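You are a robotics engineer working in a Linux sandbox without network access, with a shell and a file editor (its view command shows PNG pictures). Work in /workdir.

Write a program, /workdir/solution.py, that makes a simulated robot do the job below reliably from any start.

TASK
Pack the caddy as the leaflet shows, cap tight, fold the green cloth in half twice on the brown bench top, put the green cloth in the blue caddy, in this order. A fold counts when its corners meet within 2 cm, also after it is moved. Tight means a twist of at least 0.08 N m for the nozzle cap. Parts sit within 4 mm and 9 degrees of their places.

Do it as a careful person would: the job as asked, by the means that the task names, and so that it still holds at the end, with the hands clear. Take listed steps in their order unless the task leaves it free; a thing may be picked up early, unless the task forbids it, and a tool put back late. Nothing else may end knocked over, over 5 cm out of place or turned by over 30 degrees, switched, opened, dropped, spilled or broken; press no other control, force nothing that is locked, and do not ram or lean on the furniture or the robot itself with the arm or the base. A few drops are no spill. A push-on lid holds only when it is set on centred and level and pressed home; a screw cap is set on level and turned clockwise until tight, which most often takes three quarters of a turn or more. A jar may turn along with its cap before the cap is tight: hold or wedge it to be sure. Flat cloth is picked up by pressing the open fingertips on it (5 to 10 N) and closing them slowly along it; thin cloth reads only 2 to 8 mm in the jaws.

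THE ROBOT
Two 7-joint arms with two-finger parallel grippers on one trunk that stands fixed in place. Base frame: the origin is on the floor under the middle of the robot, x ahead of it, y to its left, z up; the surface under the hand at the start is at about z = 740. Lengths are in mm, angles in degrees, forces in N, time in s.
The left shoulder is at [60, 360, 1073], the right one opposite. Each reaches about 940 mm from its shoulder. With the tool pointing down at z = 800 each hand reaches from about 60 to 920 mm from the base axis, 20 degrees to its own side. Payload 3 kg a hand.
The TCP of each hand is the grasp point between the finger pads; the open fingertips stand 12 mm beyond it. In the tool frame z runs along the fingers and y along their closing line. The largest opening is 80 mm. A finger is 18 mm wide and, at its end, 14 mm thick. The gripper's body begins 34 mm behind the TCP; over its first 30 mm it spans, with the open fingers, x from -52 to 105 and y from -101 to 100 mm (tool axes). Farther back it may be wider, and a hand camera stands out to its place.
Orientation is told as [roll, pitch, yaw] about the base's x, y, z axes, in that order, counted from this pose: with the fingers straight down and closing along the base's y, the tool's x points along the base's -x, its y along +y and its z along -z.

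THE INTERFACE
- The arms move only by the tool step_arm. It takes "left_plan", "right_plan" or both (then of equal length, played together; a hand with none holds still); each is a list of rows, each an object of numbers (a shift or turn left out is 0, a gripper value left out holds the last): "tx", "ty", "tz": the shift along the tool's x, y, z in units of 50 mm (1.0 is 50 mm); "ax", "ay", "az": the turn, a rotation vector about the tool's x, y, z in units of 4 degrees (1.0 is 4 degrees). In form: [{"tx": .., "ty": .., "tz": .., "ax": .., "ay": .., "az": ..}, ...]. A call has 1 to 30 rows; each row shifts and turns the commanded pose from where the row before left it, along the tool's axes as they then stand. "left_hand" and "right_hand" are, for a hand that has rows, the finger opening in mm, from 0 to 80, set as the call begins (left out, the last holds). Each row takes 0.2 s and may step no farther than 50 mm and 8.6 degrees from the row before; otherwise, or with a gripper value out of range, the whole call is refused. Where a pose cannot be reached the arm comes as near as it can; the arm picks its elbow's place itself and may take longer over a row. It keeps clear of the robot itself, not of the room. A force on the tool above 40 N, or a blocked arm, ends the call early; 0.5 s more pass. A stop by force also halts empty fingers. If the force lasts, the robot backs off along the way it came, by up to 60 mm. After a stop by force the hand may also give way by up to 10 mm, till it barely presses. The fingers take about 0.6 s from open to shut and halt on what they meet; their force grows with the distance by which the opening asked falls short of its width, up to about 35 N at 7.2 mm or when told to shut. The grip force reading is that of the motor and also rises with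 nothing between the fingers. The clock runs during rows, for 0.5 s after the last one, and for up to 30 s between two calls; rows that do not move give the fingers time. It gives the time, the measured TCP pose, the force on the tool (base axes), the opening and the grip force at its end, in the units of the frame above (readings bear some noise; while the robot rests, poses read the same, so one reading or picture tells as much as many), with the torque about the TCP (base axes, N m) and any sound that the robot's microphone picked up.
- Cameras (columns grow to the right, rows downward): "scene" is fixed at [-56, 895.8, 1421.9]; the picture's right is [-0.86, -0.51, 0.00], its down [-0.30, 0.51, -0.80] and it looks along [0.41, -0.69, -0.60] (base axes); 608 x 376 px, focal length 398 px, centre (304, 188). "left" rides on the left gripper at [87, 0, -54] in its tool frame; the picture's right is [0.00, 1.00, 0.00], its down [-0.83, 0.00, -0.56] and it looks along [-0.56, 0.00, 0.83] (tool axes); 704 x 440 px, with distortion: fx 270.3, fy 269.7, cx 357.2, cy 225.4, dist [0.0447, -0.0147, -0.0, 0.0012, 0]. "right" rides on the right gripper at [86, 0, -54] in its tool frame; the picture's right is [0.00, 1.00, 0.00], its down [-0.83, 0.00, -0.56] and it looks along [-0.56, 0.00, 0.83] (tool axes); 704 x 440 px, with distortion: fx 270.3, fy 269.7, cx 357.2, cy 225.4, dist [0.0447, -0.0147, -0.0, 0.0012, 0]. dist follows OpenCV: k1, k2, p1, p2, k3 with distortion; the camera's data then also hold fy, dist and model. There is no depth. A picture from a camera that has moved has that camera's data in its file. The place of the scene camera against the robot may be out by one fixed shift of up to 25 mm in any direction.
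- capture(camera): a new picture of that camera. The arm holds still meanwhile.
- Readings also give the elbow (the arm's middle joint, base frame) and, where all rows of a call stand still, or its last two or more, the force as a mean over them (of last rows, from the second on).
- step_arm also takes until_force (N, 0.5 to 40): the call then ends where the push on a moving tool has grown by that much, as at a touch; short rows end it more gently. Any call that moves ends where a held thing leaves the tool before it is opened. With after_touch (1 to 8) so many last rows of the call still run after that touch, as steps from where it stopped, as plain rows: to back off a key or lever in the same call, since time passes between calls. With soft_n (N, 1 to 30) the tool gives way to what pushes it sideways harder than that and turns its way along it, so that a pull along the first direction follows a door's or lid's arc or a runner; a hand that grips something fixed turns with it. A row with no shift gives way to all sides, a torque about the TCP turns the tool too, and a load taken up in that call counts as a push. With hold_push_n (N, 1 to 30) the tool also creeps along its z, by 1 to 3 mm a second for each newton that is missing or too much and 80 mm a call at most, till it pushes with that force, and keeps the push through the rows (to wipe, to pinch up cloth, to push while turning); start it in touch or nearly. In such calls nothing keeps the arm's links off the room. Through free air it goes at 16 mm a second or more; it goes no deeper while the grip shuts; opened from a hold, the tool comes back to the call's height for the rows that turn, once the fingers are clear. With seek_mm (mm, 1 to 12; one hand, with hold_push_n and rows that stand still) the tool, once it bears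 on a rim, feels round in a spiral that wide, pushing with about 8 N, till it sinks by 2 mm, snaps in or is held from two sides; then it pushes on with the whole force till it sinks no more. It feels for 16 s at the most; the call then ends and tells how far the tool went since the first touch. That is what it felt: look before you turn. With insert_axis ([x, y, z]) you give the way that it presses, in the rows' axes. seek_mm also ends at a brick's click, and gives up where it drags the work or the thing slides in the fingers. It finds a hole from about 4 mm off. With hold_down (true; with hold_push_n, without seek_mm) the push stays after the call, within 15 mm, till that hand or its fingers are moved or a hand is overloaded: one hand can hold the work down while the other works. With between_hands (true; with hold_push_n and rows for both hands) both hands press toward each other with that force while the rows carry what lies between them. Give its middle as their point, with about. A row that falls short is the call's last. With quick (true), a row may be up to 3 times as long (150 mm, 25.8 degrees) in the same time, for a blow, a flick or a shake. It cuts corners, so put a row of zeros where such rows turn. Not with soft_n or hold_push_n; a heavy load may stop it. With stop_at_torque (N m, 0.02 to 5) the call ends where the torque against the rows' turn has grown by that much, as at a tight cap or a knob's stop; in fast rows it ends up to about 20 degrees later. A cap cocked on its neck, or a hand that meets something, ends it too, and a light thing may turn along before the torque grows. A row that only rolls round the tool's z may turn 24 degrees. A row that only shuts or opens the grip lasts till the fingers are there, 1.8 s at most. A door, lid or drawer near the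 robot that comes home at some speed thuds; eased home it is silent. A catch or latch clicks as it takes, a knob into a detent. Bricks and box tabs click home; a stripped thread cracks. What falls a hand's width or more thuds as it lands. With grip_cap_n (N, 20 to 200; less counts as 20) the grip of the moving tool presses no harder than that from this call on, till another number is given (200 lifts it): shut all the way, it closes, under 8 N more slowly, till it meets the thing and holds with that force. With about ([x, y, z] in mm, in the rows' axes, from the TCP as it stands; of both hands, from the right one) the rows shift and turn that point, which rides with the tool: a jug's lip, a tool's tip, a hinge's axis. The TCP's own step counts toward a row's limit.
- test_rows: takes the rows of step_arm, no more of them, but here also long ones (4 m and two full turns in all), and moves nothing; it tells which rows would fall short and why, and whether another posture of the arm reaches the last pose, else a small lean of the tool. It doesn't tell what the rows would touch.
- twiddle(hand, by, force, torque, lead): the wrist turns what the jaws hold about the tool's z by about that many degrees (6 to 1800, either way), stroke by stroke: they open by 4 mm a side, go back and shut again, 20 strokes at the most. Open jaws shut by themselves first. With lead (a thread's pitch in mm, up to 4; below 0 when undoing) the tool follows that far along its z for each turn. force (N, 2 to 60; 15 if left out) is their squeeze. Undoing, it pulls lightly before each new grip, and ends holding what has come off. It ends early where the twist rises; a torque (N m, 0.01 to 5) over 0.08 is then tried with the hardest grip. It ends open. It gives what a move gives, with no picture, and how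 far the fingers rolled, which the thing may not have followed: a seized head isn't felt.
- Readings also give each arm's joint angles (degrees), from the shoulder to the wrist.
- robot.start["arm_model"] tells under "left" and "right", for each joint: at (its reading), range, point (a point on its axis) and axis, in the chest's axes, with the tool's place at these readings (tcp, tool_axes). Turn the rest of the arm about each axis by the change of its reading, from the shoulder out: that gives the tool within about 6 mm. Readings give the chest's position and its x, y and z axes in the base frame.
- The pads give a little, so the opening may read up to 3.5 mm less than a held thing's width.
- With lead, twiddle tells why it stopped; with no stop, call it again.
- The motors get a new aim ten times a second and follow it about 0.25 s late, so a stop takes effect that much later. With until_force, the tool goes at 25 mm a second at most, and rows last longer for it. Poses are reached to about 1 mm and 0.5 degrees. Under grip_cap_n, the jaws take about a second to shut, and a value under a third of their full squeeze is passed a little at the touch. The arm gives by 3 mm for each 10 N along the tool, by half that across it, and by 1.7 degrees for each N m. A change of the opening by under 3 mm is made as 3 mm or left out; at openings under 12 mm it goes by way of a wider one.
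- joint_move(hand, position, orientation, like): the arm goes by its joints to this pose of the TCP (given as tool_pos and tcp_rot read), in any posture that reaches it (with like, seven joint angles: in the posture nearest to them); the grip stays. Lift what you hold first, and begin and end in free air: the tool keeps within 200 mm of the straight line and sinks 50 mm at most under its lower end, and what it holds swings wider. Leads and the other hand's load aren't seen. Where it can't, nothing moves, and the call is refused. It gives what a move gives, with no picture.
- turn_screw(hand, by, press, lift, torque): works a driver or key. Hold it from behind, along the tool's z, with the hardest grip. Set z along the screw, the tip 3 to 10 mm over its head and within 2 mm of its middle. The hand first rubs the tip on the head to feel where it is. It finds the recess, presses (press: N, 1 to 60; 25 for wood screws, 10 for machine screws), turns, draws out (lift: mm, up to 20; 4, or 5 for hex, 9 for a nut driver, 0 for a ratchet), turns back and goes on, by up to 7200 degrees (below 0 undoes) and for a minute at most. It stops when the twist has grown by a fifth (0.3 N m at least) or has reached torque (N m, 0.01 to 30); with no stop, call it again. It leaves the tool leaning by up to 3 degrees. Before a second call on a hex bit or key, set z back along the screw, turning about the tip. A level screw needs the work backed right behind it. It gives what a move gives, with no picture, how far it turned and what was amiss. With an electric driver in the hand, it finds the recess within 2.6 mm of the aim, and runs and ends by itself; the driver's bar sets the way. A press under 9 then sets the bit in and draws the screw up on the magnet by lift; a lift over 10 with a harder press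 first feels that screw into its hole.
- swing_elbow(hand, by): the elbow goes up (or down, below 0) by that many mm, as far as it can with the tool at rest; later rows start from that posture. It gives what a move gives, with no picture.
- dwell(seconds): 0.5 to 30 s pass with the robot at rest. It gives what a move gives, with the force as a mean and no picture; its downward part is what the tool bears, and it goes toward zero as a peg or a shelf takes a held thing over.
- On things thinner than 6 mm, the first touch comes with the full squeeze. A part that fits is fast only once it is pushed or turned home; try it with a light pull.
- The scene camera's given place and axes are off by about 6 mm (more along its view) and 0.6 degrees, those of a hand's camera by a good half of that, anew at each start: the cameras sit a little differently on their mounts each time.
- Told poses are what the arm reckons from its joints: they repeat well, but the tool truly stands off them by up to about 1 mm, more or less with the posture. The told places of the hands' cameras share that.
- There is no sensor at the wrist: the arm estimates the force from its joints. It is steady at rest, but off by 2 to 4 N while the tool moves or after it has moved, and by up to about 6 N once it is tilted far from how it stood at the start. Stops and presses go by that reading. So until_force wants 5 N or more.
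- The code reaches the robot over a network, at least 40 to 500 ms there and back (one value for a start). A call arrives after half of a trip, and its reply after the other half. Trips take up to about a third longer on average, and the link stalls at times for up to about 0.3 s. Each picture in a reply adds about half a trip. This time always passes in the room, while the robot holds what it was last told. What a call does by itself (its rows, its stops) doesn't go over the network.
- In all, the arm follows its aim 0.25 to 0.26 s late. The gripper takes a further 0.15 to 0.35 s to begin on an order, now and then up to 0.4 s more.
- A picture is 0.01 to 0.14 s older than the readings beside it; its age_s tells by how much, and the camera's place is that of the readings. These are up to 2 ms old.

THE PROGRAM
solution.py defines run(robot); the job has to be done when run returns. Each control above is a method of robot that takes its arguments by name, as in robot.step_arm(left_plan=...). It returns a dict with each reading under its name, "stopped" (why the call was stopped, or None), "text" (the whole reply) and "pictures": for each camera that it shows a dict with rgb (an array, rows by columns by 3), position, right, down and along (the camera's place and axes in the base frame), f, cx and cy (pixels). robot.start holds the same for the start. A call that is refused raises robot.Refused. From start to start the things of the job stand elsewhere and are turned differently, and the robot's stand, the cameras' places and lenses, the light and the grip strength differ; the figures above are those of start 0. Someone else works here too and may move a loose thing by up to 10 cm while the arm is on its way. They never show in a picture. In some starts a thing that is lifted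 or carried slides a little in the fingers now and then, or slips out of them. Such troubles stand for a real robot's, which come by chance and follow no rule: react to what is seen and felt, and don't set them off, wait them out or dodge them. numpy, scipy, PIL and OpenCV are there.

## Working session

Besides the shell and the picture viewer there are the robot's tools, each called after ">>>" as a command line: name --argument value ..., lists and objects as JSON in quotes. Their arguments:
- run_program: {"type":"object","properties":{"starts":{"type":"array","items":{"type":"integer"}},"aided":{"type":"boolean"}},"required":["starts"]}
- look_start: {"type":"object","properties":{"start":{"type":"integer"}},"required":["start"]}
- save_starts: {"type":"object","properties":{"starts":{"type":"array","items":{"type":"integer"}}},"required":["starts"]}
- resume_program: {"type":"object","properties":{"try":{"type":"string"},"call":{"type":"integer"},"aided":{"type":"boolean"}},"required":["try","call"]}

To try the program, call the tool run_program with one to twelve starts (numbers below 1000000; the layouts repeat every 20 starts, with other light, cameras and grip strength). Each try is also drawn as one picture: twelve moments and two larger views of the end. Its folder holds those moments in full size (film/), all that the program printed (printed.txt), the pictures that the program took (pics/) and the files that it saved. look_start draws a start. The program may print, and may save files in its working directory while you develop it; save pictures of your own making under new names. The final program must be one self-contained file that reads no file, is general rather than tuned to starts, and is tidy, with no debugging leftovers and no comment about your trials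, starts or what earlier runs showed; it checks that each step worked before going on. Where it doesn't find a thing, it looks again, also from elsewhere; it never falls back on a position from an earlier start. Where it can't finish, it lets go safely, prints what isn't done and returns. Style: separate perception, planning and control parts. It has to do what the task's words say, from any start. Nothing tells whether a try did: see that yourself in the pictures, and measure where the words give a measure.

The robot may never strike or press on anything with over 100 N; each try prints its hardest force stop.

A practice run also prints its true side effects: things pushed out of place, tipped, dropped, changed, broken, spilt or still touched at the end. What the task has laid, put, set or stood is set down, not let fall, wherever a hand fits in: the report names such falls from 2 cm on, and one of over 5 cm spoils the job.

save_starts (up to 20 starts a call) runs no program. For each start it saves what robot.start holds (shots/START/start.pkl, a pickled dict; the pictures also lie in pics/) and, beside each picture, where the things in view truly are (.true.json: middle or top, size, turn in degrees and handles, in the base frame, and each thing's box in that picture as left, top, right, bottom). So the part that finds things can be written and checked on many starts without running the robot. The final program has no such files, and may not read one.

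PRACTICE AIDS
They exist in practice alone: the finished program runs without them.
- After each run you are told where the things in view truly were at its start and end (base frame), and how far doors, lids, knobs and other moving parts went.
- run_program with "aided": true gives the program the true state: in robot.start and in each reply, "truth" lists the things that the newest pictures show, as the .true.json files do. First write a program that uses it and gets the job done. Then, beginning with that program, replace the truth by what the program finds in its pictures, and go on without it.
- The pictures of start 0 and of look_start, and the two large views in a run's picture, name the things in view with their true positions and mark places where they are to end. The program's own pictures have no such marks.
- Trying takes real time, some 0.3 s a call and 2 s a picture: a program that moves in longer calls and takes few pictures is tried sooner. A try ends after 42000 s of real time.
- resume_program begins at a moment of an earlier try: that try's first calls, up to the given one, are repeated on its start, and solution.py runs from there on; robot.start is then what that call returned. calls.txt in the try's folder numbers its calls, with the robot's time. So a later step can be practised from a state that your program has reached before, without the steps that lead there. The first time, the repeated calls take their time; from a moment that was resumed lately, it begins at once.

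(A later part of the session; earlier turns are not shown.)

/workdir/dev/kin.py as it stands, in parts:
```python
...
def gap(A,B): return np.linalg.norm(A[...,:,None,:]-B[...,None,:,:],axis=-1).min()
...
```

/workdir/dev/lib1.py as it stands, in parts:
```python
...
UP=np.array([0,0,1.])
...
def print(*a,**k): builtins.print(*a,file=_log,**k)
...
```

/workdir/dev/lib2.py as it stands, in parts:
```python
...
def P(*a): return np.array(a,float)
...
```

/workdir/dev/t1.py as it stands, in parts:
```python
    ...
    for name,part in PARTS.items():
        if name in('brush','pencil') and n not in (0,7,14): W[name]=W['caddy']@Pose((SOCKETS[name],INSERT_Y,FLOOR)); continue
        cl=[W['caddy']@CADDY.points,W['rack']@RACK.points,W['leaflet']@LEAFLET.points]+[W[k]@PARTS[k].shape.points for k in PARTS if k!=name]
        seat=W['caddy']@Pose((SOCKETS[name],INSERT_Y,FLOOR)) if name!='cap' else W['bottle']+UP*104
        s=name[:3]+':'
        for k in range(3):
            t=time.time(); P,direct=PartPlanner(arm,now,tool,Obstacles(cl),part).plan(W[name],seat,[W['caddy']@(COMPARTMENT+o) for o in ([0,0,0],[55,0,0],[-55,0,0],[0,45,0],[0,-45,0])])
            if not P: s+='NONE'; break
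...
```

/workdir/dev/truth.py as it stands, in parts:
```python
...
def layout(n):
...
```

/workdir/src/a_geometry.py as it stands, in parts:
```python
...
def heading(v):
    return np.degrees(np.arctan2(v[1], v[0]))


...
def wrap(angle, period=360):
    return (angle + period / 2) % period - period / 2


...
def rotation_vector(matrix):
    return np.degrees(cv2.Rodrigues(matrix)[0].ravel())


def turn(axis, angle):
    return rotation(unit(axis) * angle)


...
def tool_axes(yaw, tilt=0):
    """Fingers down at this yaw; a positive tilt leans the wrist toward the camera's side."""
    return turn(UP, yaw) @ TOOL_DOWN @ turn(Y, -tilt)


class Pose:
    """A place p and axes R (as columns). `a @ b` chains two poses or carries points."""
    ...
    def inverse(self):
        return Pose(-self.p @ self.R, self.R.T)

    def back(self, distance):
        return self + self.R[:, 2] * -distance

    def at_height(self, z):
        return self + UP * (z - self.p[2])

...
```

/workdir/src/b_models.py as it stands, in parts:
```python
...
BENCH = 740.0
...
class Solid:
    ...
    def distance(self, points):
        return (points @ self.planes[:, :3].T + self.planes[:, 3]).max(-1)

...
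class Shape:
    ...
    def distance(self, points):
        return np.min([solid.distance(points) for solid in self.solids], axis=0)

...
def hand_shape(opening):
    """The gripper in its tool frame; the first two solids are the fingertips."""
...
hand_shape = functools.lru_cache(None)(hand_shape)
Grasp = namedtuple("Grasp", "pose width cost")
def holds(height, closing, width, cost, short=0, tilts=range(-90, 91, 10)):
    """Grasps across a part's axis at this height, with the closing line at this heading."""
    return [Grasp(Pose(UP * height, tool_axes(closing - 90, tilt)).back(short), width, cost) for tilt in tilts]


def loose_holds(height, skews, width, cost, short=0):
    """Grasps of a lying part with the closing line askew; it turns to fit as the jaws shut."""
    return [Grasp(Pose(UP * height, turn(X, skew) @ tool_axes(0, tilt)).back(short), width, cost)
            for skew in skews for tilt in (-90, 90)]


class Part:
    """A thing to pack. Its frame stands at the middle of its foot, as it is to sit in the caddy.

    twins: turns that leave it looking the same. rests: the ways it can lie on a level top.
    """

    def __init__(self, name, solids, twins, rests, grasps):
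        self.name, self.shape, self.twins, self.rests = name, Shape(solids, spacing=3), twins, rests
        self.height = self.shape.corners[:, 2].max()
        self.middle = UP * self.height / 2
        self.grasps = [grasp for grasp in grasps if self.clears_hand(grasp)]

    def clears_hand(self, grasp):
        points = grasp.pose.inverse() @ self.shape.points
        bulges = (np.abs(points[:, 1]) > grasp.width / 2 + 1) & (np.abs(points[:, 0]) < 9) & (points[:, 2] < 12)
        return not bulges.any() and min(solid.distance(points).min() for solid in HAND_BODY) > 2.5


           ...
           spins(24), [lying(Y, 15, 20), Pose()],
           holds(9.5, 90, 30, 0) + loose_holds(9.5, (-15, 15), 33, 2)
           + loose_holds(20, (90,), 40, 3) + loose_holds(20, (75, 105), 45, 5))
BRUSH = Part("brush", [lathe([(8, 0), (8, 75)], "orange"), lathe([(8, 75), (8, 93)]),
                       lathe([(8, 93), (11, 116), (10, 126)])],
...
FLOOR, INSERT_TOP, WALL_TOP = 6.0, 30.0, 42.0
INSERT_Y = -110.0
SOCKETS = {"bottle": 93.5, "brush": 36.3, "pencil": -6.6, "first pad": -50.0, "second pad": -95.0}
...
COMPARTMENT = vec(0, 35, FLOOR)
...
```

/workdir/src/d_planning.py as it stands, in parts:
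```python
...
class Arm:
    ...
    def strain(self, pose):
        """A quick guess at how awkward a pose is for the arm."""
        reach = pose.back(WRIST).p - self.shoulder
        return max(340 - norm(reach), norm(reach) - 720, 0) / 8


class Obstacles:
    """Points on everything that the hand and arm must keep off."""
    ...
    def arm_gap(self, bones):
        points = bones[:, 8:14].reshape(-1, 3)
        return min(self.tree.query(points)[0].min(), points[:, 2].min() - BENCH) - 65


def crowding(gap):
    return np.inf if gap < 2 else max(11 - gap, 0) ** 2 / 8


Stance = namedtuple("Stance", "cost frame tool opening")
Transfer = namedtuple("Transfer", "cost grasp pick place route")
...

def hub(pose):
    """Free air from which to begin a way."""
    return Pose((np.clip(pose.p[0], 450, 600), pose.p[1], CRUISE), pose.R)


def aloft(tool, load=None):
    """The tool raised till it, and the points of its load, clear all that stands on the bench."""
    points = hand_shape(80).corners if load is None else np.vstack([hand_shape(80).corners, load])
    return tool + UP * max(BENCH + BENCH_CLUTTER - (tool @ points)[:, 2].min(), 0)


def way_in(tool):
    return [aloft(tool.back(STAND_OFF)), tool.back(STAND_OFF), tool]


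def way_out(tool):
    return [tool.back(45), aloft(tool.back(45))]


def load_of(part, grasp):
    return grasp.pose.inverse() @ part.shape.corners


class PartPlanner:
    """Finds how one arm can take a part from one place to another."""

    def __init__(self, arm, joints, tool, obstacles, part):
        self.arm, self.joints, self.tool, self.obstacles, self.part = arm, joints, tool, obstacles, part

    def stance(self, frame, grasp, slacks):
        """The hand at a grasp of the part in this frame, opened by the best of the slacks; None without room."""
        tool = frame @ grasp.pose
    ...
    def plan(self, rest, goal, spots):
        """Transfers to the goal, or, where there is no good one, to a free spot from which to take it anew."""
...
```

```bash
cd /workdir && python3 - <<'E'
s=open('src/b_models.py').read()
i=s.index('def loose_holds'); j=s.index('class Part:')
s=s[:i]+'''def loose_holds(height, skew, width, cost):
    """Grasps of a lying round part with the closing line askew, good for moving it only."""
    return [Grasp(Pose(UP * height, turn(X, side * skew) @ tool_axes(0, tilt + lean)), width, cost)
            for side in (1, -1) for tilt in (-90, 90) for lean in (-30, -15, 0, 15, 30)]


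'''+s[j:]
i=s.index('holds(9.5, 90, 30, 0)'); j=s.index('BRUSH = Part')
s=s[:i]+'''holds(9.5, 90, 30, 0) + loose_holds(8.5, 15, 33, 2) + loose_holds(8.5, 30, 34, 4)
           + loose_holds(8.5, 45, 33, 6) + loose_holds(20, 75, 45, 6) + loose_holds(20, 90, 40, 4)[:10])
'''+s[j:]
open('src/b_models.py','w').write(s)
E
sed -i "s/if name in('brush','pencil') and n not in (0,7,14)/if name not in os.environ.get('P','bottle cap first pad second pad')/" dev/t1.py
export OMP_NUM_THREADS=1 OPENBLAS_NUM_THREADS=1 P=cap; (python3 dev/t1.py 0 1 2 5   > /tmp/a.txt 2>&1 &) ; python3 dev/t1.py 7 9 11 16 19 > /tmp/b.txt 2>&1; sleep 5; cat /tmp/a.txt /tmp/b.txt | cut -c1-330
```

```text
0 cap: c37 w45/63(-159,0)(-165,0) 8s >> c17 w30/48(90,0)(90,-90) 4s
1 cap: c40 w40/58(-160,-15)(-150,0) 18s >> c17 w30/48(120,0)(120,-90) 4s
2 cap: c47 w33/51(10,0)(15,0) 7s >> c37 w30/48(-120,0)(150,-90) 17s
5 cap:NONE
7 cap: c32 w34/52(49,0)(60,0) 17s >> c18 w30/48(30,0)(75,-90) 4s
9 cap:NONE
11 cap: c36 w40/58(44,0)(60,0) 15s >> c18 w30/48(-30,0)(105,-90) 4s
16 cap: c31 w40/58(26,0)(30,0) 17s >> c21 w30/48(-60,0)(105,-90) 4s
19 cap:NONE
```

```bash
cd /workdir && cat > dev/t2.py <<'E'
exec(open('/workdir/dev/ld.py').read())
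exec(open('/workdir/dev/truth.py').read())
d=lambda T:'(%d,%d,r%d)'%(wrap(heading(T.R[:,1])-90),round(np.degrees(np.arctan2(-T.R[2,0],-T.R[2,2]))),np.degrees(np.arcsin(T.R[2,1])))
for n in map(int,sys.argv[1:]):
  for seated in (1,0):
    W=layout(n); part=CAP
    if seated: W['bottle']=W['caddy']@Pose((SOCKETS['bottle'],INSERT_Y,FLOOR))
    cl={'caddy':W['caddy']@CADDY.points,'rack':W['rack']@RACK.points,'leaf':W['leaflet']@LEAFLET.points,**{k:W[k]@PARTS[k].shape.points for k in PARTS if k!='cap'}}
    O=Obstacles(list(cl.values())); res=[]
    for g in part.grasps:
        for tw in part.twins:
            T=W['cap']@tw@g.pose
            if abs(T.R[2,1])>.3 or T.R[2,2]>-.5: continue
            res.append((min(O.gap(hand_shape(g.width+8),T.back(b)) for b in (0,22,45)),g.width,T))
    res.sort(key=lambda r:-r[0])
    print(n,seated,[(round(r[0],1),r[1],d(r[2]),min(cl,key=lambda k:Obstacles([cl[k]]).gap(hand_shape(r[1]+8),r[2]))) for r in res[:6]])
E
python3 dev/t2.py 5 9 19 2 | sed 's/np.float64//g'
```

```text
5 1 [((-0.7), 33, '(-36,-11,r-14)', 'caddy'), ((-1.0), 34, '(-51,-22,r-12)', 'caddy'), ((-1.0), 45, '(-121,-44,r-10)', 'caddy'), ((-1.6), 45, '(-118,-59,r-12)', 'caddy'), ((-1.7), 30, '(-21,-50,r-14)', 'caddy'), ((-1.7), 45, '(83,-15,r-3)', 'rack')]
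5 0 [((-0.9), 33, '(-156,15,r0)', 'bottle'), ((-1.0), 34, '(-170,23,r12)', 'caddy'), ((-1.0), 34, '(9,-23,r-12)', 'caddy'), ((-1.0), 33, '(174,11,r-14)', 'caddy'), ((-1.0), 45, '(-121,-44,r-10)', 'caddy'), ((-1.5), 33, '(-5,-4,r-14)', 'caddy')]
9 1 [((-0.1), 33, '(-135,0,r0)', 'first pad'), ((-0.2), 33, '(135,15,r0)', 'caddy'), ((-0.2), 45, '(-7,59,r12)', 'rack'), ((-0.3), 45, '(-14,-15,r-3)', 'bottle'), ((-0.3), 45, '(165,15,r3)', 'bottle'), ((-0.3), 45, '(-13,-29,r-7)', 'bottle')]
9 0 [((0.5), 33, '(75,-15,r0)', 'caddy'), ((-0.1), 33, '(-135,0,r0)', 'first pad'), ((-0.1), 45, '(-165,0,r-3)', 'caddy'), ((-0.2), 33, '(135,15,r0)', 'caddy'), ((-0.2), 45, '(-166,-1,r-7)', 'caddy'), ((-0.2), 45, '(-7,59,r12)', 'rack')]
19 1 [((0.7), 45, '(70,15,r3)', 'rack'), ((0.7), 45, '(70,15,r-3)', 'brush'), ((0.7), 45, '(-109,-15,r-3)', 'brush'), ((0.6), 33, '(100,19,r10)', 'caddy'), ((0.5), 45, '(70,15,r0)', 'rack'), ((0.5), 45, '(69,29,r-7)', 'rack')]
19 0 [((0.7), 45, '(70,15,r3)', 'rack'), ((0.7), 45, '(70,15,r-3)', 'brush'), ((0.7), 45, '(-109,-15,r-3)', 'brush'), ((0.6), 33, '(100,19,r10)', 'caddy'), ((0.5), 45, '(70,15,r0)', 'rack'), ((0.5), 45, '(69,29,r-7)', 'rack')]
2 1 [((8.8), 33, '(10,0,r0)', 'leaf'), ((6.8), 33, '(10,15,r0)', 'caddy'), ((6.4), 34, '(25,15,r0)', 'leaf'), ((6.2), 34, '(25,0,r0)', 'leaf'), ((6.1), 33, '(-170,-30,r0)', 'caddy'), ((5.0), 34, '(-155,-30,r0)', 'leaf')]
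2 0 [((8.8), 33, '(10,0,r0)', 'leaf'), ((6.8), 33, '(10,15,r0)', 'caddy'), ((2.3), 33, '(9,-4,r-10)', 'caddy'), ((2.3), 33, '(9,4,r10)', 'caddy'), ((1.8), 45, '(-20,0,r0)', 'leaf'), ((1.4), 33, '(9,11,r-10)', 'caddy')]
```

```bash
cd /workdir && cat > dev/t3.py <<'E'
exec(open('/workdir/dev/ld.py').read())
exec(open('/workdir/dev/truth.py').read())
W=layout(19); cl={'caddy':W['caddy']@CADDY.points,'rack':W['rack']@RACK.points,'leaf':W['leaflet']@LEAFLET.points,**{k:W[k]@PARTS[k].shape.points for k in PARTS if k!='cap'}}
print(W['cap'].p-W['caddy'].p, [(g.width) for g in CAP.grasps])
for yaw in (101,86,116):
  for tilt in (15,30):
   for up in (0,8):
    T=Pose(W['cap']@(UP*8.5)+UP*up,tool_axes(yaw,tilt))
    print(yaw,tilt,up,{k:[round(float(s.distance(T.inverse()@cl[k]).min())) for s in hand_shape(41).solids] for k in ('rack','brush','pencil')})
E
python3 dev/t3.py
```

```text
[  24.42 -249.82   15.  ] [30, 30, 30, 30, 30, 30, 30, 30, 30, 30, 30, 30, 30, 30, 30, 30, 30, 30, 30, 33, 33, 33, 33, 33, 33, 33, 33, 33, 33, 33, 33, 33, 33, 33, 33, 33, 33, 33, 33, 34, 34, 34, 34, 34, 34, 34, 34, 34, 34, 34, 34, 34, 34, 34, 34, 34, 34, 34, 34, 33, 33, 33, 33, 33, 33, 33, 33, 33, 33, 33, 33, 33, 33, 33, 33, 33, 33, 33, 33, 45, 45, 45, 45, 45, 45, 45, 45, 45, 45, 45, 45, 45, 45, 45, 45, 45, 45, 45, 45, 40, 40, 40, 40, 40, 40, 40, 40, 40, 40]
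101 15 0 {'rack': [8, 1, 12, 5, 29, 43, 81, 75, 105], 'brush': [25, 23, 26, 23, 26, -2, 106, 62, 18], 'pencil': [31, 50, 31, 52, 36, 14, 114, 70, 42]}
101 15 8 {'rack': [9, 2, 16, 13, 37, 51, 79, 83, 113], 'brush': [24, 21, 26, 23, 25, -2, 104, 62, 22], 'pencil': [29, 50, 31, 52, 36, 14, 112, 70, 46]}
101 30 0 {'rack': [6, 0, 14, 9, 33, 47, 76, 79, 109], 'brush': [23, 17, 26, 24, 32, 11, 100, 69, 48], 'pencil': [25, 50, 30, 52, 40, 18, 108, 76, 71]}
101 30 8 {'rack': [7, 0, 20, 16, 40, 54, 75, 86, 116], 'brush': [23, 16, 26, 23, 32, 11, 96, 68, 50], 'pencil': [23, 50, 30, 52, 39, 18, 104, 75, 73]}
86 15 0 {'rack': [4, 7, 8, 10, 29, 44, 82, 75, 105], 'brush': [24, 24, 24, 24, 27, -1, 107, 63, 17], 'pencil': [21, 63, 22, 65, 25, 26, 104, 61, 37]}
86 15 8 {'rack': [4, 7, 14, 15, 36, 52, 79, 83, 113], 'brush': [22, 22, 24, 24, 26, -1, 105, 63, 21], 'pencil': [19, 63, 22, 65, 25, 26, 102, 61, 41]}
86 30 0 {'rack': [3, 5, 11, 13, 32, 48, 77, 79, 109], 'brush': [18, 19, 24, 24, 33, 12, 101, 69, 47], 'pencil': [16, 63, 23, 65, 30, 26, 99, 68, 65]}
86 30 8 {'rack': [2, 5, 18, 20, 39, 55, 75, 86, 116], 'brush': [17, 19, 24, 24, 33, 12, 97, 69, 49], 'pencil': [16, 63, 23, 65, 31, 26, 95, 67, 67]}
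116 15 0 {'rack': [12, -3, 15, 3, 27, 41, 72, 73, 103], 'brush': [33, 19, 35, 20, 22, -2, 102, 59, 17], 'pencil': [38, 40, 37, 41, 43, 12, 121, 75, 44]}
116 15 8 {'rack': [11, -4, 17, 10, 34, 48, 72, 80, 110], 'brush': [33, 17, 36, 20, 21, -2, 100, 58, 21], 'pencil': [36, 39, 36, 41, 43, 11, 119, 75, 48]}
116 30 0 {'rack': [11, -5, 16, 4, 28, 42, 68, 74, 104], 'brush': [33, 13, 36, 20, 28, 8, 96, 65, 47], 'pencil': [31, 37, 35, 40, 46, 23, 114, 80, 74]}
116 30 8 {'rack': [11, -4, 22, 11, 35, 49, 67, 81, 111], 'brush': [33, 14, 36, 21, 28, 8, 92, 66, 49], 'pencil': [28, 36, 35, 40, 45, 23, 110, 81, 76]}
```

```bash
cd /workdir && python3 - <<'E'
s=open('src/b_models.py').read()
i=s.index('def loose_holds'); j=s.index('class Part:')
s=s[:i]+s[j:]
i=s.index('\n           holds(9.5, 90, 30, 0)'); j=s.index('BRUSH = Part')
s=s[:i]+' holds(9.5, 90, 30, 0))\n'+s[j:]
s=s.replace("        self.middle = UP * self.height / 2\n","        self.middle, self.heart = UP * self.height / 2, UP * self.shape.points[:, 2].mean()\n")
open('src/b_models.py','w').write(s)
s=open('src/d_planning.py').read()
i=s.index('class PartPlanner')
s=s[:i]+'''def makeshift_grasps(part, rest):
    """Any grasps, from above, in which the pads meet the resting part on opposite sides."""
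    points, found = rest @ part.shape.points, []
    top = points[:, 2].max()
    heights = {max(top - depth, BENCH + 13.5) for depth in (15, 8, -3)}
    for yaw, tilt, side, z in itertools.product(range(0, 360, 10), (0, 15, -15, 30, -30), (0, 4, -4), heights):
        tool = Pose(rest @ part.heart, tool_axes(yaw, tilt)).at_height(z) @ Pose(X * side)
        x, y, depth = (tool.inverse() @ points).T
        pad, core = (np.abs(x) < 9) & (depth < 12), (np.abs(x) < 7) & (depth < 9)
        if core.sum() < 10 or np.ptp(y[pad]) > min(np.ptp(y[core]) + 1.2, 66):
            continue
        low, high = y[core].min(), y[core].max()
        first, second = (np.c_[x, depth][core & (np.abs(y - end) < 0.8)] for end in (low, high))
        if norm(first[:, None] - second, axis=2).min() < 0.35 * (high - low):
            cost = 3 + abs(side) / 2 + max(z + 15 - top, 0) / 4
            found.append(Grasp(rest.inverse() @ tool @ Pose(Y * (low + high) / 2), high - low, cost))
    return found


class PartPlanner:
    """Finds how one arm can take a part from one place to another."""

    def __init__(self, arm, joints, tool, obstacles, part):
        self.arm, self.joints, self.tool, self.obstacles, self.part = arm, joints, tool, obstacles, part

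    def stance(self, frame, grasp, slacks):
        """The hand at a grasp of the part in this frame, opened by the best of the slacks; None without room."""
        tool = frame @ grasp.pose
        if abs(tool.R[2, 1]) > 0.1 or tool.R[2, 2] > 0.1 or self.arm.strain(tool) > 20:
            return None
        best, lean = None, np.degrees(np.arccos(min(-tool.R[2, 2], 1)))
        for k, slack in enumerate(slacks):
            opening, gap = round(grasp.width + slack), 20
            for pose in (tool, tool.back(22), tool.back(45), tool + UP * 28):
                gap = min(gap, self.obstacles.gap(hand_shape(opening), pose)) if gap >= 2 else gap
            cost = self.arm.strain(tool) + lean / 12 + crowding(gap) + 3 * k
            if cost < (best.cost if best else np.inf):
                best = Stance(cost, frame, tool, opening)
            if gap > 7:
                break
        return best

    def stances(self, frame, twins, grasps, slacks):
        """By grasp, the stances in which the hand has room."""
        found = {grasp: [stance for twin in twins if (stance := self.stance(frame @ twin, grasp, slacks))]
                 for grasp in grasps}
        return {grasp: stances for grasp, stances in found.items() if stances}

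    def picks(self, rest, grasps=None):
        return self.stances(rest, self.part.twins, self.part.grasps if grasps is None else grasps, (18, 8))

    def places(self, goal, grasps=None):
        return self.stances(goal, self.part.twins, self.part.grasps if grasps is None else grasps, (9,))

    def makeshift_picks(self, rest):
        picks = self.stances(rest, [Pose()], makeshift_grasps(self.part, rest), (14, 7))
        return dict(sorted(picks.items(), key=lambda item: item[0].cost + item[1][0].cost)[:12])

    @staticmethod
    def pairs(picks, places):
        found = []
        for grasp in places:
            for pick, place in itertools.product(picks.get(grasp, ()), places[grasp]):
                swing = norm(rotation_vector(pick.tool.R.T @ place.tool.R))
                found.append(Transfer(grasp.cost + pick.cost + place.cost + swing / 60, grasp, pick, place, None))
        return by_cost(found)

    def way(self, transfer):
        pick, place, load = transfer.pick.tool, transfer.place.tool, load_of(self.part, transfer.grasp)
        before = way_in(pick)
        return [hub(before[0])] + before + [aloft(pick, load), aloft(place, load), place] + way_out(place)

    def routed(self, transfers, batch=40, batches=5):
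        """Those of the transfers that the arm can do, best first."""
        found = []
        for first in range(0, min(len(transfers), batch * batches), batch):
            some = transfers[first:first + batch]
            for transfer, routes in zip(some, self.arm.routes([self.way(t) for t in some], self.joints, self.tool)):
                route = next((route for route in routes if self.obstacles.arm_gap(route.bones) > 0), None)
                if route:
                    found.append(transfer._replace(cost=transfer.cost + route.cost, route=route))
            if found and min(transfer.cost for transfer in found) < some[-1].cost + 10:
                break
        return by_cost(found)

    def rests_at(self, spot):
        for rest in self.part.rests:
            alike = sum(twin.R[2, 2] > 0 for twin in self.part.twins) if rest.R[2, 2] > 0.9 else 1
            for yaw in range(0, 360 // alike, 30):
                yield Pose(spot, turn(UP, yaw)) @ rest

    def direct(self, rest, goal):
        picks = self.picks(rest)
        return self.routed(self.pairs(picks, self.places(goal, picks)))

    def aside(self, rest, spots, goal=None):
        """Transfers to a free spot; with a goal, to where the part is best taken anew for it."""
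        picks, places = self.picks(rest), self.places(goal) if goal else {}
        cramped = min((stance.cost for stances in picks.values() for stance in stances), default=np.inf) > 7
        makeshifts = self.makeshift_picks(rest) if cramped else {}
        found = []
        for spot in spots:
            for stop in self.rests_at(spot):
                firsts = self.pairs(picks, self.places(stop, picks))[:3]
                if stop.R[2] @ rest.R[2] > 0.99:
                    firsts += self.pairs(makeshifts, self.stances(stop, [Pose()], makeshifts, (9,)))[:2]
                if firsts and goal:
                    onward = self.pairs(self.picks(stop, places), places)
                    firsts = [first._replace(cost=first.cost + (onward[0].cost if onward else 60)) for first in firsts]
                found += firsts
            if sum(transfer.cost < 35 for transfer in found) > 12:
                break
        return self.routed(by_cost(found), batches=2)
'''
s=s.replace('''def hub(pose):''','''def by_cost(options):
    return sorted(options, key=lambda option: option.cost)


def hub(pose):''')
open('src/d_planning.py','w').write(s)
s=open('dev/t1.py').read()
s=s.replace("P,direct=PartPlanner(arm,now,tool,Obstacles(cl),part).plan(W[name],seat,[W['caddy']@(COMPARTMENT+o) for o in ([0,0,0],[55,0,0],[-55,0,0],[0,45,0],[0,-45,0])])","pl=PartPlanner(arm,now,tool,Obstacles(cl),part); P=pl.direct(W[name],seat); direct=True\n            if not P or P[0].cost>30: P=pl.aside(W[name],[W['caddy']@(COMPARTMENT+o) for o in ([0,0,0],[55,0,0],[-55,0,0],[0,45,0],[0,-45,0])],seat); direct=False")
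s=s.replace("        s=name[:3]+':'","        s=name[:3]+':'\n        if name=='cap': seat=W['caddy']@Pose((SOCKETS['bottle'],INSERT_Y,FLOOR+104))")
s=s.replace("if name not in os.environ.get('P','bottle cap first pad second pad'): W[name]=W['caddy']@Pose((SOCKETS[name],INSERT_Y,FLOOR)); continue","if name not in os.environ.get('P','bottle cap first pad second pad'):\n            if name!='cap' and not os.environ.get('EARLY'): W[name]=W['caddy']@Pose((SOCKETS[name],INSERT_Y,FLOOR))\n            continue")
open('dev/t1.py','w').write(s)
E
export OMP_NUM_THREADS=1 OPENBLAS_NUM_THREADS=1 P=cap; (EARLY=1 python3 dev/t1.py 0 1 2 5 7 9 11 16 19  > /tmp/a.txt 2>&1 &) ; python3 dev/t1.py 0 1 2 5 7 9 11 16 19 > /tmp/b.txt 2>&1; sleep 15; cat /tmp/a.txt /tmp/b.txt | cut -c1-330
```

```text
0 cap: c21 w30/38(96,0)(105,-90) 1s
1 cap: c30 w33/47(140,-15)(150,-15) 15s >> c17 w30/48(120,0)(120,-90) 0s
2 cap: c38 w32/46(10,0)(15,0) 11s >> c22 w32/47(20,0)(20,0) 19s >> c22 w32/47(20,0)(20,0) 18s >>
5 cap:NONE
7 cap:NONE
9 cap: c35 w17/24(-180,0)(180,0) 21s >> c17 w30/48(90,0)(105,-90) 0s
11 cap: c25 w33/48(-69,0)(-53,0) 14s >> c17 w30/48(-30,0)(105,-90) 1s
16 cap: c23 w32/46(-20,0)(-16,0) 14s >> c20 w30/48(-60,0)(105,-90) 0s
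19 cap: c36 w27/42(100,30)(104,30) 13s >> c17 w30/48(150,0)(150,-90) 0s
0 cap: c26 w41/56(-160,0)(-166,0) 15s >> c17 w30/48(90,0)(90,-90) 1s
1 cap: c28 w42/57(-180,-15)(129,-15) 16s >> c18 w30/48(59,0)(120,-90) 1s
2 cap: c31 w22/37(170,-30)(175,-30) 12s >> c23 w32/47(20,0)(20,0) 19s >> c23 w32/47(20,0)(20,0) 18s >>
5 cap:NONE
7 cap: c24 w41/55(120,0)(131,0) 14s >> c18 w30/48(30,0)(75,-90) 0s
9 cap:NONE
11 cap: c25 w40/55(40,0)(56,0) 14s >> c18 w30/48(-30,0)(105,-90) 1s
16 cap: c22 w41/56(10,0)(14,0) 17s >> c21 w30/48(-60,0)(105,-90) 1s
19 cap: c36 w27/42(100,30)(104,30) 12s >> c17 w30/48(150,0)(150,-90) 1s
```

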